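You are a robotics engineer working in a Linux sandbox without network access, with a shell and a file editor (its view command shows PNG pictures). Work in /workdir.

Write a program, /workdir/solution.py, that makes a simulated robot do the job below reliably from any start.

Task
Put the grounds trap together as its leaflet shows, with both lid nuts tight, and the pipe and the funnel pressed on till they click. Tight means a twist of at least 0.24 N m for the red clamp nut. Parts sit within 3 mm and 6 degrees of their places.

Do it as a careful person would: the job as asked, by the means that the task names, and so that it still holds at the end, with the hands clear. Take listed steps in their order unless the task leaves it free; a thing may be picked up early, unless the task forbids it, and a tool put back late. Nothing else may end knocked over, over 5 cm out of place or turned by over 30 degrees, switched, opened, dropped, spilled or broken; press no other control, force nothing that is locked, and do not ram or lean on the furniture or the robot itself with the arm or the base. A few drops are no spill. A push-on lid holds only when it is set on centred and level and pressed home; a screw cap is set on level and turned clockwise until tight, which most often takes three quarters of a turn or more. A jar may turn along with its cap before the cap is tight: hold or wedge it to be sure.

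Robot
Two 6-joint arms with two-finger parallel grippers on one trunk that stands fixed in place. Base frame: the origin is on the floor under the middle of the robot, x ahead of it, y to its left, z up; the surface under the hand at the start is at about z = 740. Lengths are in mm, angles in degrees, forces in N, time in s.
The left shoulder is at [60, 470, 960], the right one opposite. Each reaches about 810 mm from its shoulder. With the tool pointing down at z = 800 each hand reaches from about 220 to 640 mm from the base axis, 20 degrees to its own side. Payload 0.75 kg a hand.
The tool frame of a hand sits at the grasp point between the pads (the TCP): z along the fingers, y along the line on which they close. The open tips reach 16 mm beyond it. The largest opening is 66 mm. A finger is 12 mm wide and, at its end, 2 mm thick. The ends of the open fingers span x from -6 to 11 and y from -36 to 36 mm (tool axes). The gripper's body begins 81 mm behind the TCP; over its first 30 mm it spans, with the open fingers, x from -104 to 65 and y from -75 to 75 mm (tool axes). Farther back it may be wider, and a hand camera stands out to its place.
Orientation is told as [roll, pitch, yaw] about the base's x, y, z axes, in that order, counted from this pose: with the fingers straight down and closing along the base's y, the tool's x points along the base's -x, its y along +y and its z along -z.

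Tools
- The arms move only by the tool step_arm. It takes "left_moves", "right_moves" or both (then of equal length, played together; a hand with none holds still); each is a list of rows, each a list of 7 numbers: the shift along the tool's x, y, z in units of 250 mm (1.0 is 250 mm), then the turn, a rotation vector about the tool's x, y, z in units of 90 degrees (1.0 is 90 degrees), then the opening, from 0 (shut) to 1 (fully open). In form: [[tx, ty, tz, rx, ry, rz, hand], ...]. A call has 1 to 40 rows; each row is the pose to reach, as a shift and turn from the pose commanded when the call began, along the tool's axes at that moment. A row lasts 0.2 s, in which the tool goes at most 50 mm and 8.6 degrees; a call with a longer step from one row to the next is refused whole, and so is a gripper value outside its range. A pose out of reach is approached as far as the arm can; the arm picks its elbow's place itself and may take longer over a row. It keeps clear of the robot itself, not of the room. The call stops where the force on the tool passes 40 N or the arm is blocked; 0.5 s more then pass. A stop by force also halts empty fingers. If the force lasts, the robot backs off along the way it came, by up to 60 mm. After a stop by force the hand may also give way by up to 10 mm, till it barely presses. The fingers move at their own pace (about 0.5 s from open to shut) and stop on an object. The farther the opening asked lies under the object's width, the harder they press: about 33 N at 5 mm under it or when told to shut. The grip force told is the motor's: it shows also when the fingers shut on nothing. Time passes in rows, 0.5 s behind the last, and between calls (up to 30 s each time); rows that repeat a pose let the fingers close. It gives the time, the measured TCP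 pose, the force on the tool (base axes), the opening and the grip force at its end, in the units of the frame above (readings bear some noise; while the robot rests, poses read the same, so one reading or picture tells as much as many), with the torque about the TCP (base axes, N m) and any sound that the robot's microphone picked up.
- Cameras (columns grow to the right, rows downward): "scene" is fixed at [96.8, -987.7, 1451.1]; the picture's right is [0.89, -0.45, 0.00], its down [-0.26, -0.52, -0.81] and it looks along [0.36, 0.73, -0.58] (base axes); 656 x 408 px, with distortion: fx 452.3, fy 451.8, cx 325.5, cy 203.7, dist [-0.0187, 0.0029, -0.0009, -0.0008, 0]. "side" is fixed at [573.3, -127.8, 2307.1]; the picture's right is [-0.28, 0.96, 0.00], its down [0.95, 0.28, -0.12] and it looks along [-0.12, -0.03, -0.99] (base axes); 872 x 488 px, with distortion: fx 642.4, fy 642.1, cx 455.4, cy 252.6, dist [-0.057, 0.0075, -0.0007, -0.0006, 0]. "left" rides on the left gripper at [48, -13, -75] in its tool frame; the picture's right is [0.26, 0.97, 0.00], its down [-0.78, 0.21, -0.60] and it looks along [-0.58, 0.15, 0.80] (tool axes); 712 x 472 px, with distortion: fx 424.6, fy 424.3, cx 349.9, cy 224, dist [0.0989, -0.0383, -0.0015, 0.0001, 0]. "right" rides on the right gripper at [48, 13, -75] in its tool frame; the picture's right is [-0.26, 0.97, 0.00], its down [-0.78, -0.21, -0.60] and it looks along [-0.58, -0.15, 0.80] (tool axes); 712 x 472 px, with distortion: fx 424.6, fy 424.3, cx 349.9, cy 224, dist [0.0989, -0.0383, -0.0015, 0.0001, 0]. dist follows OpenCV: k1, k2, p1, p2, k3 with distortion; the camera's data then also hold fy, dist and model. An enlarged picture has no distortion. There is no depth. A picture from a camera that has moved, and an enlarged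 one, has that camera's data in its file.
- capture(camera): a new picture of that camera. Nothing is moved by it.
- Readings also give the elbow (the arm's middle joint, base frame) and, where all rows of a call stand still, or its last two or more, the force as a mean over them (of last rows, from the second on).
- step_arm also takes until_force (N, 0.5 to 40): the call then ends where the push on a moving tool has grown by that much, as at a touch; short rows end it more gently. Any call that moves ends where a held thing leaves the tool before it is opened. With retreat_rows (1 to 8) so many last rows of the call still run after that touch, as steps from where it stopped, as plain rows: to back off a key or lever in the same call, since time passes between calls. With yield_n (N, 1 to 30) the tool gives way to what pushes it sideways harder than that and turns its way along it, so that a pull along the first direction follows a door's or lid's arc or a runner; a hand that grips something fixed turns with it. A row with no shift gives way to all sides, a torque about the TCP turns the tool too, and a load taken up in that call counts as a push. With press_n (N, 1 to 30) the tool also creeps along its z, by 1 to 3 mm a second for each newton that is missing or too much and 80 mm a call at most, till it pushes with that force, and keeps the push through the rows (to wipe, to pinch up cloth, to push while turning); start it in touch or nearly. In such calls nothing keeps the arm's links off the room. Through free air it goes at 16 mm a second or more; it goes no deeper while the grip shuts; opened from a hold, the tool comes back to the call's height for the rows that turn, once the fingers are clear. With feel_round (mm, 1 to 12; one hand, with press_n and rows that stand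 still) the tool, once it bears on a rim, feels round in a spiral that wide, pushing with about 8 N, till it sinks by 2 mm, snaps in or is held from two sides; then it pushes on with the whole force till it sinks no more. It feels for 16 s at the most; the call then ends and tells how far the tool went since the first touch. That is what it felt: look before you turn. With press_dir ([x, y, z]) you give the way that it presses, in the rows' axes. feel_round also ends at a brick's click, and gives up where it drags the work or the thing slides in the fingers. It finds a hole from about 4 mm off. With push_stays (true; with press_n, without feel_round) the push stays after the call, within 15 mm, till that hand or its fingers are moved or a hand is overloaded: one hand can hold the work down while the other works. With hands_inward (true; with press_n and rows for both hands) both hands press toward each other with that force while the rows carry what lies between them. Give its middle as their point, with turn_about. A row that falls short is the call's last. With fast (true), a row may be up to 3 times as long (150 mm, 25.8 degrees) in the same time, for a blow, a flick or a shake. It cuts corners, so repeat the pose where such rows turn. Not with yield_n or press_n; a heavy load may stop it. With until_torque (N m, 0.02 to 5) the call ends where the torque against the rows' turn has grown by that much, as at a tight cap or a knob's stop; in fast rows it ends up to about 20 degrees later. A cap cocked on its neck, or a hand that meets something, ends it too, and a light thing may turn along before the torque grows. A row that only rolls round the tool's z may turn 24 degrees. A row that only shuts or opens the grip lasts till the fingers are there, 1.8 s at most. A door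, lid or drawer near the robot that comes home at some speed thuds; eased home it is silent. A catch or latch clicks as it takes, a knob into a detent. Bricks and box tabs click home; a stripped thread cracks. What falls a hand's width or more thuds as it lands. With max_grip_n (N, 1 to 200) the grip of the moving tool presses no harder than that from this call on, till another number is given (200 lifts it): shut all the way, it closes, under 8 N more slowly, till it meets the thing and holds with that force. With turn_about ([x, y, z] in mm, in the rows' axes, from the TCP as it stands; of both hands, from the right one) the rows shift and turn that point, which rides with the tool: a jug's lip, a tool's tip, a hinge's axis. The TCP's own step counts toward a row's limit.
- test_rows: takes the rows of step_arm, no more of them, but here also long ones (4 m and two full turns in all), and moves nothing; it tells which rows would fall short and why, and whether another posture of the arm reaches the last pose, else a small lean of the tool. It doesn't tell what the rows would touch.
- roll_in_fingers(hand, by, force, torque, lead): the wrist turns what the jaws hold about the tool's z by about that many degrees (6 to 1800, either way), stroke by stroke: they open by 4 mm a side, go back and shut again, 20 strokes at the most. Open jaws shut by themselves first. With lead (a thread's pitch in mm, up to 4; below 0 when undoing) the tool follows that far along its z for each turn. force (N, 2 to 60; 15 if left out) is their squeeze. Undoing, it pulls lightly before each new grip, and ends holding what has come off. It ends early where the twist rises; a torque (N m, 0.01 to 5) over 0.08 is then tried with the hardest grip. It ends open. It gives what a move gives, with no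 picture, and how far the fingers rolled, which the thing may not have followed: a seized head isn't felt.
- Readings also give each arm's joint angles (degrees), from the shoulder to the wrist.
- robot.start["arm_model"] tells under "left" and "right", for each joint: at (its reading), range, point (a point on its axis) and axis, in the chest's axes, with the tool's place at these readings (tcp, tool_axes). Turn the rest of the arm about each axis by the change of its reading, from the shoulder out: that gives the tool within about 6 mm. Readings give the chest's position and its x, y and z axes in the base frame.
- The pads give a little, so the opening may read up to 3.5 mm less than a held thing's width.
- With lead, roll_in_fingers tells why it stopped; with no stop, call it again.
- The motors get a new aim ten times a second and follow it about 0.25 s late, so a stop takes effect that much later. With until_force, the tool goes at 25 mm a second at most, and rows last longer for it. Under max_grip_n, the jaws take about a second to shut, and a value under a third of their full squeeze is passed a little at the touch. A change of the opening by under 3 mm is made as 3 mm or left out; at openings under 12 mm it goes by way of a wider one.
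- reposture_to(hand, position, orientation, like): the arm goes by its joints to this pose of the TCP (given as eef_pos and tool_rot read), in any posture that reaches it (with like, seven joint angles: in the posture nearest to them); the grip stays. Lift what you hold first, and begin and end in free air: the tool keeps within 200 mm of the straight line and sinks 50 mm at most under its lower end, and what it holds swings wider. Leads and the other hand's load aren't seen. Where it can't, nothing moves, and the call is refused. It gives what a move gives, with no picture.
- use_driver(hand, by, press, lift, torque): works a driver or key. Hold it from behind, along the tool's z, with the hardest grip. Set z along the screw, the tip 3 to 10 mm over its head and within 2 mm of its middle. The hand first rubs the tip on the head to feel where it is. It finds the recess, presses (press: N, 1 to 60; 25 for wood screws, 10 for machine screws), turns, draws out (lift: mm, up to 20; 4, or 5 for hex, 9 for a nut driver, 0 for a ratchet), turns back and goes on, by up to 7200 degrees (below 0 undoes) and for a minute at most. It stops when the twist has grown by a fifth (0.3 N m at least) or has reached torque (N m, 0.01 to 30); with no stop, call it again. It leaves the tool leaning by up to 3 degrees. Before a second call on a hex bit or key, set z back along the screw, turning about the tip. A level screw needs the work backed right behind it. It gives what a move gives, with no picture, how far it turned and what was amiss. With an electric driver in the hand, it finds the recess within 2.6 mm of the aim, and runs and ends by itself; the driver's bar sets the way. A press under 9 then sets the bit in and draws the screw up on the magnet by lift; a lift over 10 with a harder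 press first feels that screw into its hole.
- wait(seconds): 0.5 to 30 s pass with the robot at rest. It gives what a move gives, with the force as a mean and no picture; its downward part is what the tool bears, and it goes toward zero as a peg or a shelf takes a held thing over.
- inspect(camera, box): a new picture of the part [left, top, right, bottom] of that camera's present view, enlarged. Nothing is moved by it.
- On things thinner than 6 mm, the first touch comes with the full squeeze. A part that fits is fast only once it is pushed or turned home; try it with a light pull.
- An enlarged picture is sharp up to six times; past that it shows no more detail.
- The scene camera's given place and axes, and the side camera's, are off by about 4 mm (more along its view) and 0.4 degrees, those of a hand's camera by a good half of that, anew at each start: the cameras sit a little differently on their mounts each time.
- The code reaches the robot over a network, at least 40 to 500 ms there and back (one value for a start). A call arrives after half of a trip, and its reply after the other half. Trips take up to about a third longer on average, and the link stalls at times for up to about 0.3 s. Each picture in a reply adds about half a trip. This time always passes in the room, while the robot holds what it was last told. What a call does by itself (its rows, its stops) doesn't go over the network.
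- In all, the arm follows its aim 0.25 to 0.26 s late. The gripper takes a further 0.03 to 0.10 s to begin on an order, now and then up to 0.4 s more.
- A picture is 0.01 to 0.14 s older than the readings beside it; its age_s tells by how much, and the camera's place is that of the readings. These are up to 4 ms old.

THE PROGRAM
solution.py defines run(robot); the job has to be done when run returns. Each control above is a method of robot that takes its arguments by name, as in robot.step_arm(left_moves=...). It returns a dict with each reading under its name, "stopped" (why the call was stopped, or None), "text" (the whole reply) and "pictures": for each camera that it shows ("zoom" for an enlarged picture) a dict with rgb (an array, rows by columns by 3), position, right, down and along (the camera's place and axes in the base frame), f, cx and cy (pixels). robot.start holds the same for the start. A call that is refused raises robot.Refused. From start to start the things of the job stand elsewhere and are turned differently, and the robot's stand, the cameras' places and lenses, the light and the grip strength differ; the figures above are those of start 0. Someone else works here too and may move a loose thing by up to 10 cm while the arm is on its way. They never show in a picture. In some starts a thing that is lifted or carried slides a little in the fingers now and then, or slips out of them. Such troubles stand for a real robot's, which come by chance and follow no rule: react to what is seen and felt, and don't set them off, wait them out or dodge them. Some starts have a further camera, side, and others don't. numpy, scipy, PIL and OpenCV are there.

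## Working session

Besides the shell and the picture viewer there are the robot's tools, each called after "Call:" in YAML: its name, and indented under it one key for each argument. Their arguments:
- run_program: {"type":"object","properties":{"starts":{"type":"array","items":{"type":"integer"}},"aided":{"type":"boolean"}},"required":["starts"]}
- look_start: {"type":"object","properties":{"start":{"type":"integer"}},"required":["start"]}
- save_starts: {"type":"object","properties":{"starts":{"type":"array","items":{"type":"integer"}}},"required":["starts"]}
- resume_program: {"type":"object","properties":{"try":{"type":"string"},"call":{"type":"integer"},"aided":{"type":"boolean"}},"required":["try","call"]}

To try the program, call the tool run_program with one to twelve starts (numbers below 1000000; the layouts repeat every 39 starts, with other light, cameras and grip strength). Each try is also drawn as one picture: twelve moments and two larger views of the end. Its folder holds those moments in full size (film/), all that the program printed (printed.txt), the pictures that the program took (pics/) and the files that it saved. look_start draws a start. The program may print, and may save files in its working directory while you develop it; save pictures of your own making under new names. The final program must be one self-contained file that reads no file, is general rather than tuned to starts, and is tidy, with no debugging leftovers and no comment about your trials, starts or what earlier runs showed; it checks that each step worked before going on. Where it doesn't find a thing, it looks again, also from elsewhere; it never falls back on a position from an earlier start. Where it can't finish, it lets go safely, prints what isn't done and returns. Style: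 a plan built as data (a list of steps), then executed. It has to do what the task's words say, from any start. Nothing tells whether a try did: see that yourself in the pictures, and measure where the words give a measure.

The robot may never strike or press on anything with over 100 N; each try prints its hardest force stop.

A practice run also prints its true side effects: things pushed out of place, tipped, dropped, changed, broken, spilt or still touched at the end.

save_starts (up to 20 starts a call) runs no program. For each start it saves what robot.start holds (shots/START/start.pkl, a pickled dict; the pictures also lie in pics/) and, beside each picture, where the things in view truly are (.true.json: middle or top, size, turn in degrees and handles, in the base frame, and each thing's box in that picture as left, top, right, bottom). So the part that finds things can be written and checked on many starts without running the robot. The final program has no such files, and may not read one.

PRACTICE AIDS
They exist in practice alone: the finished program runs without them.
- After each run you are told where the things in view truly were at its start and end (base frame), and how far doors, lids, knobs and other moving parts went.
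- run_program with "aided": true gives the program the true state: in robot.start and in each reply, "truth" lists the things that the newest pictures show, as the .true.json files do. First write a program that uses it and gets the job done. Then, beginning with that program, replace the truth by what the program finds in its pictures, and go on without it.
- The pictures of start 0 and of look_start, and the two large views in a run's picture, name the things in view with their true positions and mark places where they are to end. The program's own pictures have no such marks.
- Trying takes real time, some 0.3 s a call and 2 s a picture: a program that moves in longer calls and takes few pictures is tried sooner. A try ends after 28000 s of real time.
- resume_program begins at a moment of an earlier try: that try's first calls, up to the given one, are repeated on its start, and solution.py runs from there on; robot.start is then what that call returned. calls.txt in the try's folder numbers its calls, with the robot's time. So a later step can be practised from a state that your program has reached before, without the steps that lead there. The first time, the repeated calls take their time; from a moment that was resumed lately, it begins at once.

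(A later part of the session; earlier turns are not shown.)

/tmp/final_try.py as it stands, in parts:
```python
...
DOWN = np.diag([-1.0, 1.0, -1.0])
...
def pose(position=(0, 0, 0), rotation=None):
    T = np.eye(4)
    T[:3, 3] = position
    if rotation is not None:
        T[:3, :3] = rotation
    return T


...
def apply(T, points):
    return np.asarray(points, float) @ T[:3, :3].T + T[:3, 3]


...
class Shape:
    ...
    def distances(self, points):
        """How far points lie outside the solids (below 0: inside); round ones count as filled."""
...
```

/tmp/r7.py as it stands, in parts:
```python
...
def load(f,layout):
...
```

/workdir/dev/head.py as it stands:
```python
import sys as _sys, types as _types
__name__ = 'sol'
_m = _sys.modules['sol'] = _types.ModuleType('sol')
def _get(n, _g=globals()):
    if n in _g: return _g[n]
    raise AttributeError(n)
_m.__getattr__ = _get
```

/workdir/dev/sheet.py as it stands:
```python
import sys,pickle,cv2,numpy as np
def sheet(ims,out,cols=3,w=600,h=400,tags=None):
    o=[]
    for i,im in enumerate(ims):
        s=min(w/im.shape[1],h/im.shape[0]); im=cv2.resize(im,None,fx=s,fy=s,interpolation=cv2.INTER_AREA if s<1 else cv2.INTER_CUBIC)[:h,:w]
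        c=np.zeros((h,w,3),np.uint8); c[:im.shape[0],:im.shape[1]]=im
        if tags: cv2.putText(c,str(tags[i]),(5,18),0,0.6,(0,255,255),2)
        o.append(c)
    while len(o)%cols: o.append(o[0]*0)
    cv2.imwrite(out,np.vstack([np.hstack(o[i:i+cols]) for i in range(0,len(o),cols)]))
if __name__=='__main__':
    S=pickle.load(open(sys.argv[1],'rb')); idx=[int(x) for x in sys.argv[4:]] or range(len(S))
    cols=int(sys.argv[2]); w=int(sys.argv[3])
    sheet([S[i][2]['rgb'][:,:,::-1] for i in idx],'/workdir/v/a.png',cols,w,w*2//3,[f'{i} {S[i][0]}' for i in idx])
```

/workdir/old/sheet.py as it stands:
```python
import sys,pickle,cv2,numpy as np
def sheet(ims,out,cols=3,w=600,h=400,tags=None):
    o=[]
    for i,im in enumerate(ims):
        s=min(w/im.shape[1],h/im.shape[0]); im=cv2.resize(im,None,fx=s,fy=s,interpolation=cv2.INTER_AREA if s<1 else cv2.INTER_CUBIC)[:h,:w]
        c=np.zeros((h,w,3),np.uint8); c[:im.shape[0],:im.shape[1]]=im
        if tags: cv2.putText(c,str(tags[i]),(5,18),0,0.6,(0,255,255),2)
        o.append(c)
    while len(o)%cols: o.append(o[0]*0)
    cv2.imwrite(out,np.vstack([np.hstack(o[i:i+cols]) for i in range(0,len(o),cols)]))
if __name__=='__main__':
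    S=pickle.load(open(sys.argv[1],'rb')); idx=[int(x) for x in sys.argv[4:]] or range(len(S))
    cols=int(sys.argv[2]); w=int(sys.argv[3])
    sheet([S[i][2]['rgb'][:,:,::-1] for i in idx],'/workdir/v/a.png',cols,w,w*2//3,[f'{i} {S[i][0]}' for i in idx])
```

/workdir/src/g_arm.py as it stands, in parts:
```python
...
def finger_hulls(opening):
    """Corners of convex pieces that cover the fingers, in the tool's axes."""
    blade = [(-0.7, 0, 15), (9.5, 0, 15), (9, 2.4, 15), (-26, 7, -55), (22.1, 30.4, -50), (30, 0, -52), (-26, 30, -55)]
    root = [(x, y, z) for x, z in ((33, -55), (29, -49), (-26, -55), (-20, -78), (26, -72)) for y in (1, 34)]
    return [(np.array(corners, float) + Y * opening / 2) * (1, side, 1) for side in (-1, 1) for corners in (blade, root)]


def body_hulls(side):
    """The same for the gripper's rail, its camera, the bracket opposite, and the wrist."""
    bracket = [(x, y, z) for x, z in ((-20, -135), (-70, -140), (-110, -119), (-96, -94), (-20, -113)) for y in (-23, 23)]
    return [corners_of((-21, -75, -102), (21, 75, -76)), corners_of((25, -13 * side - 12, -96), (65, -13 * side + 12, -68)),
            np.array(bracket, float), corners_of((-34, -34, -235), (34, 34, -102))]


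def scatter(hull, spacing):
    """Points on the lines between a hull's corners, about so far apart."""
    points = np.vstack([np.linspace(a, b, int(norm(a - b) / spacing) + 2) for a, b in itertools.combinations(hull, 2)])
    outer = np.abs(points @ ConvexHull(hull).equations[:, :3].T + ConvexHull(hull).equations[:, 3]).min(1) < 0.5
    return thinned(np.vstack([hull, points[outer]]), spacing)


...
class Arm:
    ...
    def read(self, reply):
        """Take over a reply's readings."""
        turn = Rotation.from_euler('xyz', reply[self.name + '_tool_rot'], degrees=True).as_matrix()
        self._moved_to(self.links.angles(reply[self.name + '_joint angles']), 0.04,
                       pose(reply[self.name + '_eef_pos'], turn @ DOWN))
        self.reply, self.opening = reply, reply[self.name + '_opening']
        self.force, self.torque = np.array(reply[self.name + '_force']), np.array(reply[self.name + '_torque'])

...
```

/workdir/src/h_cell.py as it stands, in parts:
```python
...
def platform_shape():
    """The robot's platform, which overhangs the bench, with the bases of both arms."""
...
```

```bash
cd /workdir && cat src/g_arm.py
```

```text
# ----------------------------------------------------------------------------------------------
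# An arm: where its hand truly is, and how to bring it to a pose in spite of its soft joints
# ----------------------------------------------------------------------------------------------

OPEN, ROLL_RANGE = 66.0, 166.0
SIDEWAYS = np.array([1, 1, 0.35])  # a miss in height counts for less


class Trouble(Exception):
    """Something didn't go as planned; the step may be tried again."""


class Missing(Trouble):
    """A part isn't where it was believed to be."""

    def __init__(self, part, why='is not where it was'):
        super().__init__(f'the {part.name} {why}')
        self.part = part


TROUBLES = (Trouble, ValueError, IndexError)  # the last two: a reckoning came to nothing


def finger_shape(opening):
    """The outline of both fingers in the tool's axes."""
    shape = Shape((-1, 0, 0))
    for side in (-1, 1):
        y = side * opening / 2
        shape.line((-20.6, y + side * 5.5, -40), (-0.7, y, 15), 20, side * Y)
        shape.line((-0.7, y, 15), (9.5, y, 15), 6, -Z)
        shape.line((9.0, y + side * 2.4, 15), (18.1, y + side * 21.8, -30), 16, -Z)
    return shape


def corners_of(low, high):
    return np.array(list(itertools.product(*zip(low, high))), float)


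def finger_hulls(opening):
    """Corners of convex pieces that cover the fingers, in the tool's axes."""
    blade = [(-0.7, 0, 15), (9.5, 0, 15), (9, 2.4, 15), (-26, 7, -55), (22.1, 30.4, -50), (30, 0, -52), (-26, 30, -55)]
    root = [(x, y, z) for x, z in ((33, -55), (29, -49), (-26, -55), (-20, -78), (26, -72)) for y in (1, 34)]
    return [(np.array(corners, float) + Y * opening / 2) * (1, side, 1) for side in (-1, 1) for corners in (blade, root)]


def body_hulls(side):
    """The same for the gripper's rail, its camera, the bracket opposite, and the wrist."""
    bracket = [(x, y, z) for x, z in ((-20, -135), (-70, -140), (-110, -119), (-96, -94), (-20, -113)) for y in (-23, 23)]
    return [corners_of((-21, -75, -102), (21, 75, -76)), corners_of((25, -13 * side - 12, -96), (65, -13 * side + 12, -68)),
            np.array(bracket, float), corners_of((-34, -34, -235), (34, 34, -102))]


def scatter(hull, spacing):
    """Points on the lines between a hull's corners, about so far apart."""
    points = np.vstack([np.linspace(a, b, int(norm(a - b) / spacing) + 2) for a, b in itertools.combinations(hull, 2)])
    outer = np.abs(points @ ConvexHull(hull).equations[:, :3].T + ConvexHull(hull).equations[:, 3]).min(1) < 0.5
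    return thinned(np.vstack([hull, points[outer]]), spacing)


class Friction:
    """How far each joint comes to rest from its aim, by its load and the way it last went."""

    def __init__(self):
        self.terms = np.array([[0, 0, 0.25, 0], [0, 1, 0.75, 0.6], [0, 0, 0.45, 0],
                               [0, 0, 0.25, 0], [0, 0, 0.25, 0], [0, 0, 0.25, 0]], float)
        self.P = np.tile(np.diag([0.3, 0.5, 0.1, 0.15]) ** 2, (6, 1, 1))

    @staticmethod
    def _features(loads, way):
        return np.stack([1 + 0 * loads, loads, -way + 0 * loads, -way * np.abs(loads)], -1)

    def offset(self, loads, way):
        return (self.terms * self._features(loads, way)).sum(-1)

    def learn(self, loads, way, error):
        """A joint that was to stand still tells by its creeping, but less."""
        features, noise = self._features(loads, way), np.where(way, [0.1, 0.25, 0.22, 0.13, 0.17, 0.13], 0.4)
        self.P[:, 0, 0] += 0.05 ** 2
        spread = np.einsum('jab,jb->ja', self.P, features)
        gain = spread / ((spread * features).sum(1) + noise ** 2)[:, None]
        self.terms += gain * np.clip(error * np.where(way, 1, 2), -1.5, 1.5)[:, None]
        self.P -= gain[:, :, None] * spread[:, None]

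    def forget_drift(self):
        self.terms[:, 0] = self.P[:, 0] = self.P[:, :, 0] = 0
        self.P[:, 0, 0] = 0.22 ** 2


class Arm:
    """One arm. Joint angles q are as the motors read; poses are where the fingers truly are."""

    ERRORS = [2.2] * 6 + [0, 0.6, 0.6, 0.25, 0.25, 0] + [0.8] * 3 + [0.25] * 3 + [1.2] * 3 + [0.12] * 3
    WOBBLE = [0.45] * 3 + [0.09] * 3
    STIFFNESS = np.array([2.5, 4.5, 5.5, 1.1, 2.8, 0.3])  # N m for a degree

    def __init__(self, robot, name, beliefs):
        start = robot.start
        self.robot, self.name, self.beliefs = robot, name, beliefs
        self.links, self.friction = Linkage(start['arm_model'][name], start['chest position']), Friction()
        self.side = np.sign(self.links.shoulder[1])
        self.errors, self.wobble = Numbers(beliefs, self.ERRORS), Numbers(beliefs, self.WOBBLE)
        self.q = self.links.angles(start[name + '_joint angles'])
        self.read(start)
        self.commanded, self.in_step = self.links.forward(self.q), False
        self.asked, self.held, self.other, self.sounds = OPEN, None, None, ''
        self.parked = np.array([20 * self.side, -30, 90, 0, 110, 0])
        self.lens = Lens(start['pictures'][name], np.eye(4))
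        self.told_mount = inv(self.links.forward(self.q)) @ camera_pose(start['pictures'][name])
        self.mount = self.measure_mount(start['pictures'][name])
        self.finger_points = np.vstack([scatter(hull, 7) for hull in finger_hulls(0)[2:]])
        self.body_points = np.vstack([scatter(hull, 14) for hull in body_hulls(self.side)])

    def measure_mount(self, picture):
        """The camera's pose on the tool, from where it sees its own fingers."""
        beliefs = Beliefs()
        camera, fingers = Body(beliefs), Body(beliefs, finger_shape(self.opening))
        camera.put(self.told_mount, [3.5] * 3 + [0.25] * 3)
        beliefs.lock(View(picture, camera.locate), fingers, ())
        return camera.value

    def read(self, reply):
        """Take over a reply's readings."""
        turn = Rotation.from_euler('xyz', reply[self.name + '_tool_rot'], degrees=True).as_matrix()
        self._moved_to(self.links.angles(reply[self.name + '_joint angles']), 0.04,
                       pose(reply[self.name + '_eef_pos'], turn @ DOWN))
        self.reply, self.opening = reply, reply[self.name + '_opening']
        self.force, self.torque = np.array(reply[self.name + '_force']), np.array(reply[self.name + '_torque'])

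    def read_picture(self, picture):
        """Take over the pose that a picture of this arm's camera was made from; the joints creep at rest."""
        self._moved_to(self.q, 1.0, camera_pose(picture) @ inv(self.told_mount))

    def _moved_to(self, q, spread, T):
        """Joint angles and the tool's pose together are finer than either."""
        miss = np.r_[gap(self.links.forward(q), T)]
        J, weights = self.links.jacobian(q), np.repeat([0.15, 0.05], 3) ** -2.0
        q = q + np.linalg.solve(J.T @ (J * weights[:, None]) + np.eye(6) / spread ** 2, J.T @ (weights * miss))
        keep = np.exp(-np.abs(q - self.q).max() / 20)
        self.q, self.wobble.value = q, self.wobble.value * keep
        self.beliefs.reset(self.wobble, self.wobble.spread * np.sqrt(1 - keep ** 2), keep)

    def _corrections(self):
        offsets, sag, tool, base = self.errors.value.reshape(4, 6)
        lean = rot(base[3:])
        return (offsets, sag, pose(tool[:3], rot(tool[3:])),
                pose(base[:3] + self.links.shoulder - lean @ self.links.shoulder, lean))

    def _true_chain(self, q):
        offsets, sag, tool, base = self._corrections()
        loads = self.links.loads(q)
        axes, points, T = self.links.chain(q + offsets + sag * loads)
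        T = base @ T @ tool
        return loads, axes, points, pose(T[:3, 3] + self.wobble.value[:3], rot(self.wobble.value[3:]) @ T[:3, :3])

    def locate(self, q=None):
        """The tool's true pose at joint angles q, and its twist for a change in each belief."""
        loads, axes, points, T = self._true_chain(self.q if q is None else q)
        joints, J = np.c_[np.radians(np.cross(points, axes)), axes].T, self.beliefs.no_twist()
        J[:, self.errors.slot] = np.hstack([joints, joints * loads, twists(T[:3, 3], T[:3, :3]), twists(points[0])])
        J[:, self.wobble.slot] = twists(T[:3, 3])
        return T, J

    def tool(self, q=None):
        return self._true_chain(self.q if q is None else q)[-1]

    def locate_camera(self, q):
        T, J = self.locate(q)
        return T @ self.mount, J

    def joints_for(self, T):
        """Joint angles for one true pose or many, and the reach to spare (below 0: out of reach)."""
        offsets, sag, tool, base = self._corrections()
        T = np.array(T)
        T[..., :3, 3] -= self.wobble.value[:3]
        T[..., :3, :3] = rot(-self.wobble.value[3:]) @ T[..., :3, :3]
        q, spare = self.links.inverse(inv(base) @ T @ inv(tool))
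        q = q - offsets - sag * self.links.loads(q - offsets)
        q[..., 5] = wrap(q[..., 5])
        room = np.minimum(q - self.links.low, self.links.high - q).min(-1) - 5
        room = np.minimum(room, np.minimum(q[..., 4] - 15, 110 - np.abs(q[..., 3])))
        return q, np.minimum(np.minimum(spare - 3, 10 * room), 10 * (q[..., 2] - self.links.crook - 9))

    def hand_points(self, opening):
        """Points all over the hand, in the tool's axes."""
        finger = self.finger_points + Y * opening / 2
        return np.vstack([finger, finger * (1, -1, 1), self.body_points])

    def balls(self, q):
        """Centres and radii of balls that cover the arm and its hand."""
        _, points, T = self.links.chain(q + self.errors.value[:6])
        hand = [(0, 0, -15), (0, -40, -75), (0, 40, -75), (45, 0, -90), (-70, 0, -115), (0, 0, -150)]
        centres = np.vstack([np.linspace(points[0], points[2], 6), np.linspace(points[2], points[3], 6), apply(T, hand)])
        return centres, np.array([60] * 7 + [50] * 5 + [45, 55, 55, 40, 50, 60], float)

    def call(self, control, **arguments):
        try:
            reply = control(**arguments)
        except self.robot.Refused as refusal:
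            raise Trouble(f'the robot refused a call: {refusal}') from None
        self.sounds += str(reply.get('heard', ''))
        for arm in (self, self.other):
            arm.read(reply)

    def command(self, poses, **options):
        """One call, with a row for each pose; gives the robot's reason if it stopped."""
        path, steps = [self.commanded, *poses], inv(self.commanded) @ np.array(poses)
        turns = np.unwrap([rotvec(step) for step in steps], period=360, axis=0)
        rows = np.c_[steps[:, :3, 3] / 250, turns / 90, np.full(len(steps), self.asked / OPEN)].tolist()
        self.call(self.robot.step_arm, **{self.name + '_moves': rows}, **options)
        stopped = self.reply['stopped'] or ('out of reach' if 'out of reach' in self.reply['text'] else None)
        self.commanded = path[-1]
        if stopped or 'press_n' in options:
            self.commanded, self.in_step = self._left_at(path, stopped), False
        if self.held and self.asked == 0 and self.opening < self.held.width - 7:
            part, self.held = self.held, None
            part.rest(part.locate()[0], 0)
            raise Missing(part, 'slipped out of the fingers')
        return stopped

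    def send(self, aims, **options):
        """Command the aims (joint angles), a row or more for each."""
        poses = [self.commanded]
        for aim in aims:
            last, T = poses[-1], self.links.forward(aim)
            shift, turn = gap(last, T)
            count = int(max(norm(shift) / 48, norm(turn) / 8.3) / (2.5 if options.get('fast') else 1)) + 1
            poses += [between(last, T, (k + 1) / count) for k in range(count)]
        while len(poses) > 1:
            some = list(itertools.takewhile(lambda T: norm(gap(poses[0], T)[1]) < 170, poses[1:39]))
            corner = bool(options.get('fast')) and len(some) + 1 < len(poses)
            stopped = self.command(some + some[-1:] * 2 * corner, **options)
            if stopped:
                return stopped
            poses = poses[len(some):]
        return None

    def _left_at(self, path, stopped):
        """The commanded pose after a call that stopped or pressed: it lies above the measured one by the arm's sag."""
        aim = self.q - 0.8 * self.friction.offset(self.links.loads(self.q), 0)
        here = self.links.forward(aim if stopped else aim + self.strain(self.q, -self.force))
        options = [between(a, b, share) for a, b in zip(path, path[1:]) for share in np.linspace(0, 1, 5)]
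        return min(options, key=lambda T: norm(gap(T, here)[0])) if 'line' in str(stopped) else here

    def resync(self):
        """In free air, make the robot's commanded pose known again after a stop."""
        if not self.in_step:
            self.friction.forget_drift()
            T = self.links.forward(self.q - self.friction.offset(self.links.loads(self.q), 0))
            angles = Rotation.from_matrix(T[:3, :3] @ DOWN).as_euler('xyz', degrees=True)
            self.call(self.robot.reposture_to, hand=self.name, position=T[:3, 3].tolist(),
                      orientation=angles.tolist(), like=list(self.reply[self.name + '_joint angles']))
            self.commanded, self.in_step = T, True

    def strain(self, q, force):
        """How far the aims have to lie beyond joint angles q for the TCP to exert a force."""
        return np.degrees(np.asarray(force) @ self.links.jacobian(q)[:3]) / 1000 / self.STIFFNESS

    def touches(self):
        return norm(self.force) > 9

    def follow(self, path, free=True, forces=None, **options):
        """Lead the joints along a path of readings. In free air, they end at ease and teach their friction."""
        aims, last, way = [], self.q, np.zeros(6)
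        for q in path:
            moves = np.abs(q - last) > 0.06
            way, last = np.where(moves, np.sign(q - last), way), np.where(moves, q, last)
            aims.append(q - self.friction.offset(self.links.loads(q), way))
        if forces is not None:
            aims = [aim + self.strain(q, force) for aim, q, force in zip(aims, path, forces)]
        loads = self.links.loads(path[-1])
        ease = [path[-1] - self.friction.offset(loads, 0)] * free
        stopped = self.send(aims + [aims[-1]] * 2 + ease, **options)
        if free and not stopped and np.abs(self.q - path[-1]).max() > 4:
            self.in_step, stopped = False, 'it did not follow'
        if free and not stopped and not self.touches():
            self.friction.learn(loads, way, self.q - path[-1])
        return stopped

    def path_to(self, goal, step, start=None):
        """Joint angles along the straight way of the tool to a pose, about step mm apart."""
        here = self.tool(start)
        shift, turn = gap(here, goal)
        count = int(max(norm(shift), 5 * norm(turn)) / step) + 1
        path, spare = self.joints_for([between(here, goal, (k + 1) / count) for k in range(count)])
        if spare.min() < min(self.joints_for(here)[1], 0) - 25 or np.abs(np.diff(np.vstack([self.q, path]), axis=0)).max() > 60:
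            raise Trouble(f'the {self.name} arm cannot reach that far')
        return path

    def glide(self, path):
        stopped = self.follow(path)
        if stopped:
            raise Trouble(f'the {self.name} arm was stopped: {stopped}')

    def move(self, goal, step=20, tolerance=np.inf):
        """Go straight to a pose through free air, and correct till the TCP is within tolerance or meets something."""
        for tries in range(5):
            self.glide(self.path_to(goal, step))
            if self.touches():
                self.ease()
                break
            if norm(gap(goal, self.tool())[0] * SIDEWAYS) < tolerance * (1 + tries / 3):
                break

    def aim(self, goal, points):
        """Line up by the light joints, so that the shoulder alone brings points of the tool to where they are at goal.

        The shoulder and the elbow move in jerks of some millimetres. Gives the joint angles at goal.
        """
        def misses(q):
            T = self.tool(q)
            shifts = (apply(goal, points) - apply(T, points)) * SIDEWAYS
            return np.r_[shifts.ravel() / np.sqrt(len(points)), 0.7 * gap(T, goal)[1][:2]]
        for tries in range(6):
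            J = np.array([misses(self.q) - misses(self.q + turn) for turn in np.eye(6)]).T
            step = np.linalg.solve(J.T @ J + np.diag([1, 0, 1e6, 0.1, 0.1, 0.3]), J.T @ misses(self.q))
            light = self.q + step * (1, 0, 0, 1, 1, 1)
            if tries == 5 or np.abs(apply(self.tool(light) - self.tool(), points) * SIDEWAYS).max() < 0.45 + 0.1 * tries:
                return self.q + step * (0, 1, 0, 0, 0, 0)
            self.glide([light])

    def feel(self, goal, step, force, first=()):
        """Go by some first joint angles and straight on toward a pose, till something pushes back; tells if it did."""
        return bool(self.follow([*first, *self.path_to(goal, step, *first[-1:])], free=False, until_force=force))

    def feel_round(self, force):
        """Let the part in the hand seek a hole below it, and sink into that."""
        self.stay(press_n=force, feel_round=4, press_dir=(-self.tool()[2, :3]).tolist())

    def push(self, limit, give):
        """Push straight down, harder and harder, till something snaps or the tool has sunk by give."""
        start, height, exerted = self.q, self.tool()[2, 3], np.zeros(3)
        way = np.sign(self.strain(start, -Z).round(2))
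        for wanted in (*range(8, limit, 4), limit, limit):
            exerted += np.clip(self.force - Z * wanted, -8, 8) * (0.5, 0.5, 0.8)
            aim = start + self.strain(start, exerted) - self.friction.offset(self.links.loads(start), way)
            if 'snap' in self.sounds or height - self.tool()[2, 3] > give or self.send([aim] * 2):
                break
        self.ease()
        return 'snap' in self.sounds

    def stay(self, rows=2, **options):
        """Hold the commanded pose for some rows."""
        return self.command([self.commanded] * rows, **options)

    def ease(self):
        """Stop pushing, and stay put."""
        self.send([self.q - self.friction.offset(self.links.loads(self.q), 0)])

    def roll(self, angle, step=23.5, **options):
        """Let the fingers reach their opening, then roll the wrist alone to an angle, by a step to a row."""
        turns = np.linspace(0, angle - self.q[5], int(abs(angle - self.q[5]) / step) + 2)
        return self.command([self.commanded @ flat(0, 0, 0, turn) for turn in turns], **options)

    def grip(self, opening):
        self.asked = float(np.clip(opening, 0, OPEN))
        self.stay(max_grip_n=200)
```

```bash
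cd /workdir && cat src/h_cell.py
```

```text
# ----------------------------------------------------------------------------------------------
# The cell: the parts and where they go, what is in the way, and looking
# ----------------------------------------------------------------------------------------------

FAR = 40.0
BENCH = (-290.0, -800.0), (412.0, 272.0)  # the free part of the bench, seen from the white baffle in its rack


def spins(count):
    return [flat(0, 0, 0, 360 * k / count) for k in range(count)]


def grips_at(height, leans, across=(0,), back=0):
    """Tool poses so far back from a point on a part's axis, leaning about the line of closing, which is turned from y."""
    return [pose(Z * height, rot(Z * yaw) @ rot(Y * lean) @ DOWN) @ pose(-Z * back) for yaw in across for lean in leans]


class Part(Body):
    """A part of the kit.

    seats: its poses in the tank's frame once fitted; entry: how far above that it begins to engage.
    grips: tool poses in its own frame; width: its size between the fingers; turns: the turns that leave it the same.
    stands: the ways it can rest on the table; tint: how much redder and yellower than the table it is, if at all.
    drags: tool poses by which it can be dragged, though not lifted, and the opening for them.
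    """

    def __init__(self, beliefs, name, shape, seat=(0, 0, 0), top=0.0, grips=(), turns=1, width=0.0, tint=None):
        super().__init__(beliefs, shape)
        self.name, self.seats, self.entry, self.tint = name, [pose(seat)], top - seat[2], tint
        self.grips, self.turns, self.stands = np.array(grips), np.array(spins(turns)), [pose()]
        self.width, self.opening, self.round = width, min(width + 16, OPEN), turns > 2
        self.low, self.high = shape.bounds()
        self.middle = np.array([0, 0, self.high[2] / 2])
        self.points = thinned(np.vstack([shape.marks[:, :3], self.middle]), 8 + norm(self.high) / 12)
        self.known, self.fitted, self.sure, self.rooms = False, False, 0.52, {}
        self.way, self.taken_from, self.drags, self.drag_opening = self.seats[0], None, [], 24

    def rest(self, T, doubt, turn=None):
        """Believe the part to lie at T, give or take so many mm and degrees."""
        lean = 2 if 'baffle' in self.name else 0.2
        self.put(T, [doubt, doubt, 0.3, lean, lean, doubt / 2 if turn is None else turn], pivot=self.middle)
        self.known = True

    def centre(self):
        return apply(self.T, self.middle)

    def corners(self, T=None):
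        return apply(self.T if T is None else T, corners_of(self.low, self.high))

    def feet(self):
        """Points of its lower end in the axes of the tool that holds it; of a round part, the middle alone."""
        if self.round:
            return apply(self.value, [Z * self.high[2] * (self.way[2, 2] < 0)])
        if self.name == 'lid':
            return apply(self.value, [-X * STUD_X, X * STUD_X])
        return apply(self.value, corners_of(self.low, self.high)[::2])

    def layings(self, step):
        """The different poses in which it can rest at the origin, about step degrees apart."""
        poses = []
        for stand in self.stands:
            period = 360 / len(self.turns) if abs(stand[2, 2]) > 0.99 else 360
            poses += [flat(0, 0, 0, yaw) @ stand for yaw in np.arange(0, period, step)]
        return poses


class Ghost:
    """A shape at some pose: a fixture, or a part where it might be."""

    def __init__(self, shape, T):
        self.shape, self.T = shape, T
        self.low, self.high = shape.bounds()

    def refresh(self):
        pass


def fixture(T, xs, ys, zs):
    shape = Shape()
    shape.box(xs, ys, zs)
    return Ghost(shape, T)


def platform_shape():
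    """The robot's platform, which overhangs the bench, with the bases of both arms."""
    shape = Shape()
    shape.box((-300, 176), (-620, 620), (785, 836))
    for side in (-1, 1):
        shape.box((-40, 160), (side * 390, side * 550), (836, 990))
    return shape


def kit(beliefs):
    leans, flip = (0, -10, 10, -20, 20, -30, 30), pose(Z * 70, rot(X * 180))
    pipe_grips = grips_at(56, leans[:3]) + grips_at(42, (-45, 45)) + grips_at(44, (-65, 65, -85, 85), back=6)
    nut_grips = grips_at(10, (0,), back=7.5) + grips_at(10, (-12, 12, -25, 25, -38, 38), back=9)
    pipe = Part(beliefs, 'standpipe', pipe_shape(), (SPIGOT_X, 0, SPIGOT_FOOT), SPIGOT_TOP,
                pipe_grips + [flip @ grip for grip in pipe_grips], 48, 39)
    pipe.seats.append(pipe.seats[0] @ flip)
    pipe.sure = 0.45
    pipe.stands += [flip, pose((-35, 0, 19.5), rot(Y * 90))]
    lid = Part(beliefs, 'lid', lid_shape(), (0, 0, LID_SEAT), STUD_TOP, grips_at(29, leans, (0, 180)), 1, 13)
    lid.drags, lid.drag_opening = pose(X * INLET_X) @ np.array(grips_at(18.5, (40, 44, 48, 52), range(0, 360, 5))), 44
    basket = Part(beliefs, 'basket', basket_shape(), (BASKET_X, 0, LEDGE), RIM, grips_at(71, leans), 2, 12, (-0.17, 0))
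    basket.drags = [turn @ pose(place) @ grip for turn in basket.turns
                    for place, yaw in (((0, 75.5, 0), 0), ((50.5, 40, 0), 90), ((50.5, -40, 0), 90))
                    for grip in grips_at(73, (35, 50), (yaw, yaw + 180))]
    parts = [Part(beliefs, 'tank', tank_shape()), lid, basket]
    for name, tint in (('orange baffle', (0.19, 0.35)), ('white baffle', None)):
        parts.append(Part(beliefs, name, baffle_shape(tint is None), (SLOT_X[name], 0, FLOOR), RIM,
                          grips_at(109, (*leans, -40, 40), (90,)), 2, 12, tint))
        parts[-1].stands = [pose(Z * RACK_FLOOR)]
    parts.append(Part(beliefs, 'funnel', funnel_shape(), (INLET_X, 0, LID_TOP), LID_SEAT + INLET_TOP,
                      grips_at(48, leans[:5]), 24, 56, (-0.17, -0.35)))
    for name, x in (('first nut', -STUD_X), ('second nut', STUD_X)):
        parts.append(Part(beliefs, name, nut_shape(), (x, 0, LID_TOP), STUD_TOP, nut_grips, 24, 33, (0.27, 0.16)))
        parts[-1].sure = 0.42
    return {part.name: part for part in parts + [pipe]}


def paced(path, poses, room, stride, turn):
    """A path's joint angles a row apart, with at most so many mm and degrees to a row; slower in little room."""
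    steps = np.linalg.norm([gap(a, b) for a, b in zip(poses, poses[1:])], axis=2) if len(path) > 1 else np.zeros((0, 2))
    rows = np.maximum((steps / (stride, turn)).max(1), np.abs(np.diff(path, axis=0)).max(1) / turn)
    times = np.r_[0, np.cumsum(rows * np.where(room[1:] < FAR, 1.7, 1))]
    count = int(times[-1]) + 3
    speeds = np.minimum(np.minimum(np.arange(count), np.arange(count)[::-1]) * 0.35 + 0.35, 1)
    return list(np.array([np.interp(np.cumsum(speeds) / speeds.sum() * times[-1], times, joint) for joint in path.T]).T)


class Cell:
    """The robot, the parts and the fixtures, as far as they are known; whim is how much chance sways a choice."""

    def __init__(self, robot):
        self.robot, self.beliefs = robot, Beliefs()
        self.arms = {name: Arm(robot, name, self.beliefs) for name in ('left', 'right')}
        for arm, other in itertools.permutations(self.arms.values()):
            arm.other = other
        self.parts = kit(self.beliefs)
        self.tank, self.lid, self.bench, self.hemmed = self.parts['tank'], self.parts['lid'], None, []
        self.leaflet, self.fixtures = Part(self.beliefs, 'leaflet', leaflet_shape()), {'platform': Ghost(platform_shape(), pose())}
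        self.dice, self.whim = np.random.default_rng(0), 0
        self.cameras, self.lenses = {}, {}
        for name, picture in robot.start['pictures'].items():
            self.lenses[name] = Lens(picture, np.eye(4))
            if name not in self.arms:
                self.cameras[name] = Body(self.beliefs)
                self.cameras[name].put(camera_pose(picture), [4.5] * 3 + [0.4] * 3)

    def known(self):
        parts = [part for part in self.parts.values() if part.known]
        for part in parts:
            part.refresh()
        return parts

    def screens(self):
        """What may hide a part from a camera."""
        fixtures = [body for name, body in self.fixtures.items() if name != 'leaflet']
        return self.known() + fixtures + [self.leaflet] * self.leaflet.known

    def solids(self, *without):
        """What stands in the way, but for parts in a hand."""
        held = [arm.held for arm in self.arms.values()]
        return [body for body in (*self.known(), *self.fixtures.values()) if body not in (*without, *held)]

    def trap_at(self, T):
        """The tank with its lid on, at some pose."""
        return [Ghost(part.shape, T @ part.seats[0]) for part in (self.tank, self.lid)]

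    def set_bench(self, T):
        """Place the bench, the rack that is screwed to it and, until the leaflet is seen, the room behind the parts."""
        self.bench, self.fixtures['rack'] = T, fixture(T, (-62, 62), (-25, 81), (0, 32))
        self.fixtures.setdefault('leaflet', fixture(T, (190, 400), (-760, -180), (0, 280)))

    def on_bench(self, points, margin=15):
        """Whether points lie over the free part of the bench."""
        local = apply(inv(self.bench), points)[..., :2]
        return ((local > np.add(BENCH[0], margin)) & (local < np.subtract(BENCH[1], margin))).all(-1)

    def seat(self, part, seat):
        """A part's pose once it is fitted."""
        base = self.lid if part.name == 'funnel' and self.lid.fitted else self.tank
        base.refresh()
        return base.T @ inv(base.seats[0]) @ seat

    @staticmethod
    def clearance(points, solids, table=True):
        """For each cloud of points, its distance from the solids and the table, up to FAR."""
        room = np.minimum(points[..., 2] - TABLE + 5, FAR) if table else np.full(points.shape[:-1], FAR)
        for body in solids:
            corners = apply(body.T, corners_of(body.low, body.high))
            near = points[..., 2] < corners[:, 2].max() + FAR
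            for axis in (0, 1):
                near &= np.abs(points[..., axis] - corners[:, axis].mean()) < np.ptp(corners[:, axis]) / 2 + FAR
            if near.any():
                room[near] = np.minimum(room[near], body.shape.distances(apply(inv(body.T), points[near])))
        return room.min(-1)

    def hand_clearance(self, arm, poses, opening, solids, load=None, table=True):
        """The clearance of a hand, and of the part in it, at each of the poses."""
        points = arm.hand_points(opening)
        if load:
            points = np.vstack([points, apply(load.value, load.points)])
        return self.clearance(placed(np.reshape(poses, (-1, 4, 4)), points), solids, table)

    def arm_clearance(self, arm, q, other_q=None):
        """The distance between the two arms, with their loads."""
        sides = []
        for one, at in ((arm, q), (arm.other, arm.other.q if other_q is None else other_q)):
            centres, radii = one.balls(at)
            if one.held:
                load = apply(one.tool(at) @ one.held.value, one.held.points[::2])
                centres, radii = np.vstack([centres, load]), np.r_[radii, np.full(len(load), 15)]
            sides.append((centres, radii))
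        (a, r), (b, s) = sides
        return float((np.linalg.norm(a[:, None] - b, axis=2) - r[:, None] - s).min())

    def raised(self, arm, q, height):
        """Joint angles with the hand raised to a height, and drawn in as far as that needs."""
        T = arm.tool(q)
        if T[2, 3] >= height:
            return q
        inward = unit((arm.links.shoulder - T[:3, 3]) * (1, 1, 0))
        options, spare = arm.joints_for([shifted(T, Z * (height - T[2, 3]) + inward * k) for k in range(0, 160, 10)])
        return options[np.argmax(spare > 0)] if spare.max() > 0 else q

    def crossings(self, arm, start, goal):
        """Stops between two sets of joint angles: none, then ever higher ones, then by way of the parked posture."""
        for height in (0, 860, 900, 940, 980, 1030, 1080):
            stops = [self.raised(arm, q, height) for q in (start, goal)]
            yield stops
        yield [stops[0], *(np.r_[q[0], arm.parked[1:5], q[5]] for q in stops), stops[1]]

    def route(self, arm, goal, detours=0):
        """A clear way for the joints to goal, or None. If all plain ways are tight, sidesteps are tried at both ends."""
        solids, opening, tips = self.solids(), max(arm.opening, arm.asked), np.array([arm.tool(), arm.tool(goal)])
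        ends = self.hand_clearance(arm, tips, opening, solids, arm.held)
        apart = min(self.arm_clearance(arm, arm.q) - 3, 15)

        def survey(stops, least):
            """The share of the room it needs that a way has, and its rows, if that is more than least."""
            path = stops[-1:]
            for a, b in reversed(list(zip(stops, stops[1:]))):
                count = int(np.ceil(max(np.abs(b - a)[:3].sum() / 4.5, np.abs(b - a).sum() / 8)))
                path = list(np.linspace(a, b, count, endpoint=False)) + path
            poses = np.array([arm.tool(q) for q in path])
            fars = np.linalg.norm(poses[:, None, :3, 3] - tips[:, :3, 3], axis=2)
            needed = np.minimum((ends - 0.2 * np.abs(ends) + np.maximum(fars - 50, 0) / 4).min(1), 28)
            room = self.hand_clearance(arm, poses, opening, solids, arm.held)
            share = 1 - ((needed - room) / np.maximum(needed, 3)).max()
            if share > least and all(self.arm_clearance(arm, q) > apart for q in path[1:]):
                return share, paced(np.array(path), poses, room, *(36, 7) if arm.held else (50, 17))
            return None

        best = 0.35, None
        for stops in self.crossings(arm, arm.q, goal):
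            best = survey([arm.q, *stops, goal], best[0]) or best
            if best[0] >= 1:
                break
        dice, sides = self.dice, ([[arm.q]], [[goal]])
        for count in range(detours):
            if best[0] > 0.7:
                break
            branches = sides[count % 2]
            branch = branches[dice.integers(len(branches))]
            step = branch[-1] + dice.normal(0, (6, 6, 6, 10, 10, 8))
            if arm.joints_for(arm.tool(step))[1] > 0 and survey([branch[-1], step], max(best[0], 0.6)):
                branches.append(branch + [step])
                out, back = (side[-1] if side is branches or count % 4 > 1 else side[0] for side in sides)
                stops = list(self.crossings(arm, out[-1], back[-1]))[dice.choice((0, 4, 5, 7))]
                best = survey(out + stops + back[::-1], best[0]) or best
        return best[1]

    def travel(self, arm, goal, room=90):
        """Take an arm to joint angles by a clear way; the other arm makes room if it has to."""
        if goal is not arm.parked and self.arm_clearance(arm, goal) < room:
            self.park(arm.other)
        arm.resync()
        if goal is not arm.parked and room and not self.route(arm, goal):
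            self.park(arm.other)
        path = self.route(arm, goal, 300)
        if path is None:
            raise Trouble(f'no clear way for the {arm.name} arm')
        stopped = arm.follow(path, fast=not arm.held)
        if stopped:
            raise Trouble(f'the {arm.name} arm was stopped: {stopped}')

    def park(self, arm):
        if np.abs(arm.q - arm.parked).max() > 5:
            self.travel(arm, arm.parked)

    def locator(self, camera):
        arm = self.arms.get(camera)
        return partial(arm.locate_camera, arm.q) if arm else self.cameras[camera].locate

    def picture(self, camera, around):
        """A new picture, enlarged about some points if that is worth it."""
        lens, share = self.lenses[camera], 1.0
        lens.T, size = self.locator(camera)()[0], np.array([lens.width, lens.height])
        if around is not None:
            pixels = np.clip(lens.project(around), 0, size)
            share = max((np.ptp(pixels, axis=0) / size).max() * 1.1, 1 / 6)
        if share < 0.8:
            corner = np.clip((pixels.min(0) + pixels.max(0) - share * size) / 2, 0, (1 - share) * size)
            box = [int(edge) for edge in (*corner, *(corner + share * size))]
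            picture = self.robot.inspect(camera=camera, box=box)['pictures']['zoom']
        else:
            picture = self.robot.capture(camera=camera)['pictures'][camera]
        if camera in self.arms:
            self.arms[camera].read_picture(picture)
        return picture

    def views(self, cameras, around=None):
        """New views from the cameras, with the robot blanked out."""
        pictures = {camera: self.picture(camera, around) for camera in cameras}
        return [self.blanked(View(picture, self.locator(camera)), camera) for camera, picture in pictures.items()]

    def blanked(self, view, camera):
        for arm in self.arms.values():
            T, J = arm.locate()
            G = self.beliefs.relative(J, view.locate()[1], T[:3, 3])[:3]
            doubt, scale = np.sqrt(np.trace(G @ self.beliefs.P @ G.T)), view.f[0] / norm(T[:3, 3] - view.eye())
            for hull in finger_hulls(arm.opening) + body_hulls(arm.side) * (arm.name != camera):
                view.blank(apply(T, hull), 2 + (doubt + 0.4) * scale)
            if arm.name != camera:
                centres, radii = arm.balls(arm.q)
                for k in (*range(5), *range(6, 11)):
                    corners = np.vstack([np.eye(3), -np.eye(3)]) * radii[k]
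                    view.blank(np.vstack([centres[k] + corners, centres[k + 1] + corners]), doubt * scale)
        return view

    def look(self, cameras, parts, around=None):
        """Correct the beliefs by new pictures; gives the parts that were found, each with the cameras that saw it."""
        views = self.views(cameras, around)
        pairs = self.beliefs.observe(views, parts, self.screens())
        return {part: [camera for camera, view in zip(cameras, views) if (view, part) in pairs] for _, part in pairs}

    def vantages(self, arm, target, distances, elevations):
        """Joint angles at which the arm's camera faces a target, with room all round."""
        poses = []
        for azimuth, elevation, distance in itertools.product(range(0, 360, 15), elevations, distances):
            facing = rot(Z * azimuth) @ rot(X * (-90 - elevation))
            poses.append(pose(target - distance * facing[:, 2], facing @ rot(X * -8)) @ inv(arm.mount))
        options, spare = arm.joints_for(poses)
        poses, options = np.array(poses)[spare > 10], options[spare > 10]
        return options[self.hand_clearance(arm, poses, arm.opening, self.solids()) > 30] if len(poses) else options

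    def sights(self, arm, options, parts):
        """How good a view of all the parts the arm's camera has from each set of joint angles."""
        lens, other, screens, merits = self.lenses[arm.name], arm.other, self.screens(), []
        centres, radii = other.balls(other.q)
        hand = apply(other.tool(), other.hand_points(other.opening)[::3])
        centres, radii = np.vstack([centres[:12], hand]), np.r_[radii[:12], np.full(len(hand), 12)]
        for q in options:
            lens.T, seen = arm.tool(q) @ arm.mount, 1.0
            for part in parts:
                trace, balls = Trace(lens, part, screens), centres - lens.eye()
                rays = unit(apply(part.T, trace.points) - lens.eye())
                hidden = ((balls ** 2).sum(1) - (rays @ balls.T) ** 2 < radii ** 2).any(1)
                seen *= trace.lengths[~hidden].sum() ** (1 / len(parts))
            merits.append(seen / np.sqrt(max(norm(lens.eye() - parts[0].centre()), 300)))
        return np.array(merits)

    def watch(self, arm, parts, keep_from=(), anew=False):
        """Bring an arm's camera to a good view of parts, clear of where the other arm is to go."""
        self.known()
        target, arm.asked = parts[0].centre(), OPEN
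        options = self.vantages(arm, target, (300, 380, 460), (25, 35) if 'nut' in parts[0].name else (30, 45, 60))
        options = [q for q in options if np.abs(q - arm.q).max() > 20] if anew else [arm.q, *options]
        options = [q for q in options if all(self.arm_clearance(arm, q, at) > 30 for at in (None, *keep_from))]
        merits = self.sights(arm, options, parts) * [1 - np.abs(q - arm.q).max() / 800 for q in options]
        for k in np.argsort(merits * (1 + self.whim / 6 * self.dice.random(len(merits))))[::-1][:8]:
            if options[k] is arm.q:
                return arm.grip(OPEN) if arm.opening < OPEN - 3 else None
            if self.route(arm, options[k]):
                return self.travel(arm, options[k], room=0)
        self.park(arm)
```

```bash
cd /workdir && grep -n "def platform_shape" -A14 src/c_parts.py; timeout 250 python3 - <<'E'
import pickle,glob,re
for f in sorted(glob.glob('/workdir/runs/04*/log.pkl')+glob.glob('/workdir/runs/03[4-9]*/log.pkl')):
    try: log,_=pickle.load(open(f,'rb'))
    except Exception as e: continue
    for n,name,kw,r in log:
        t=r.get('text','')
        for l in t.split('\n'):
            if 'out of reach' in l:
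                side=l.split()[0]
                print(f.split('/')[-2],n,side,r.get(side+'_eef_pos'),r.get(side+'_tool_rot'),r.get(side+'_elbow'),l[l.find('('):][:90])
E
```

```text
036_start94 454 left [260.7, 446.4, 796.7] [-2.7, 0.2, 141.3] [114.9, 461.0, 1261.0] (row 5: the arm would meet the robot's body; short by 9.0 mm and 0.0 degrees)
041_start113 97 left [291.3, 23.9, 850.3] [0.2, -1.2, 113.4] [165.9, 267.1, 1163.0] (row 15: joint 6 at its end (1 is at the shoulder); short by 6.0 mm and 1.0 degrees)
042_start119 85 left [292.8, 171.3, 762.7] [-0.3, 12.3, -154.8] [161.0, 306.1, 1198.0] (row 4: the arm would meet the robot's body; short by 4.0 mm and 0.0 degrees)
042_start119 91 left [291.5, 171.6, 763.6] [-0.6, 12.1, -154.7] [160.0, 306.0, 1198.1] (row 4: the arm would meet the robot's body; short by 5.0 mm and 0.0 degrees)
042_start119 388 left [37.5, -51.8, 1042.4] [-72.9, 69.7, 96.3] [-39.9, 246.2, 1142.1] (row 3: the arm would meet the robot's body; short by 7.0 mm and 1.0 degrees)
```

```bash
cd /workdir && cat dev/lib.py | head -40; timeout 250 python3 - <<'E'
exec(open('/workdir/dev/lib.py').read())
sh=platform_shape()
for side,p,r,o in ((1,[260.7, 446.4, 796.7],[-2.7, 0.2, 141.3],44),(1,[292.8, 171.3, 762.7],[-0.3, 12.3, -154.8],49),(1,[291.5, 171.6, 763.6],[-0.6, 12.1, -154.7],49),(1,[37.5, -51.8, 1042.4],[-72.9, 69.7, 96.3],66),(1,[76.5, -81.7, 1012.9],[-72.8, 70.0, 105.3],66)):
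    T=pose(p,Rotation.from_euler('xyz',r,degrees=True).as_matrix()@DOWN)
    pts=np.vstack([scatter(h,7) for h in body_hulls(side)+finger_hulls(o)])
    P=apply(T,pts); d=sh.distances(P); k=d.argmin()
    print(d.min().round(1),P[k].round(0),pts[k].round(0),'bbox',P.min(0).round(0),P.max(0).round(0), 'z',T[:3,2].round(2))
E
```

```text
import glob,pickle,json,sys,time
_name=__name__
for _f in ['/workdir/dev/head.py']+sorted(glob.glob('/workdir/src/*.py')):
    exec(compile(open(_f).read(),_f,'exec'),globals())
_src=open('/workdir/dev/hook.py').read(); exec(_src[_src.index('class Spy'):_src.index('_learn, _fric')],globals())
dbg=lambda *a:print(*a)
checkpoint=lambda *a:None
tru=txt=lambda *a:''
sys.path.insert(0,'/workdir/dev')
from sheet import sheet
from truth import things
np.set_printoptions(precision=2,suppress=True,linewidth=190)
def loadpic(f):
    p=json.load(open(f+'.json')); p={k:(np.array(v) if isinstance(v,list) else v) for k,v in p.items()}; p['rgb']=cv2.imread(f+'.png')[:,:,::-1].copy(); return p
def overlay(view,bodies,s=1,crop=None,mask=True,screens=()):
    im=view.rgb[:,:,::-1].copy()
    if mask:
        cs,_=cv2.findContours(1-view.free,cv2.RETR_LIST,cv2.CHAIN_APPROX_NONE); cv2.drawContours(im,cs,-1,(255,0,255),1)
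    x0,y0=0,0
    if crop: x0,y0,x1,y1=crop; im=im[y0:y1,x0:x1]
    im=cv2.resize(im,None,fx=s,fy=s,interpolation=cv2.INTER_CUBIC)
    for b in bodies:
        t=Trace(view,b,[*bodies,*screens])
        if len(t.points)<1: continue
        t.search(1.2); m=t.odds(0.25)[1].max(1)
        for p,n,q in zip(t.pixels,t.normals,m):
            c=((p-(x0,y0)+.5)*s-.5); d=np.array([-n[1],n[0]])*2
            cv2.line(im,tuple(np.rint((c-d)*16).astype(int)),tuple(np.rint((c+d)*16).astype(int)),(0,200,0) if q>0.3 else (0,0,255),1,cv2.LINE_AA,4)
    return im

def loadlook(run,n):
    cell,views,bodies,screens=pickle.load(open(glob.glob(f'/workdir/runs/{run}*/look/{n:03d}.pkl')[0],'rb'))
    out=[]
    for v in views:
        w=View(dict(rgb=v.rgb,f=v.f[0],fy=v.f[1],cx=v.middle[0],cy=v.middle[1],dist=v.dist),v.locate); w.free=v.free; out.append(w)
    return cell,out,bodies,screens
-3.3 [157. 493. 914.] [-110.   23. -119.] bbox [157. 371. 781.] [ 325.  529. 1033.] z [ 0.03  0.03 -1.  ]
2.6 [177. 142. 838.] [-99. -23. -99.] bbox [163.  85. 748.] [ 337.  241. 1000.] z [ 0.19  0.1  -0.98]
3.4 [179. 143. 836.] [-96. -23. -94.] bbox [162.  85. 749.] [ 336.  241. 1001.] z [ 0.19  0.1  -0.98]
107.7 [-88. -15. 944.] [-110.   23. -119.] bbox [-201. -116.  944.] [  59.   42. 1121.] z [ 0.98 -0.17 -0.1 ]
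78.1 [-53. -65. 914.] [-110.   23. -119.] bbox [-162. -158.  914.] [  94.   -2. 1092.] z [ 0.99 -0.02 -0.1 ]
```

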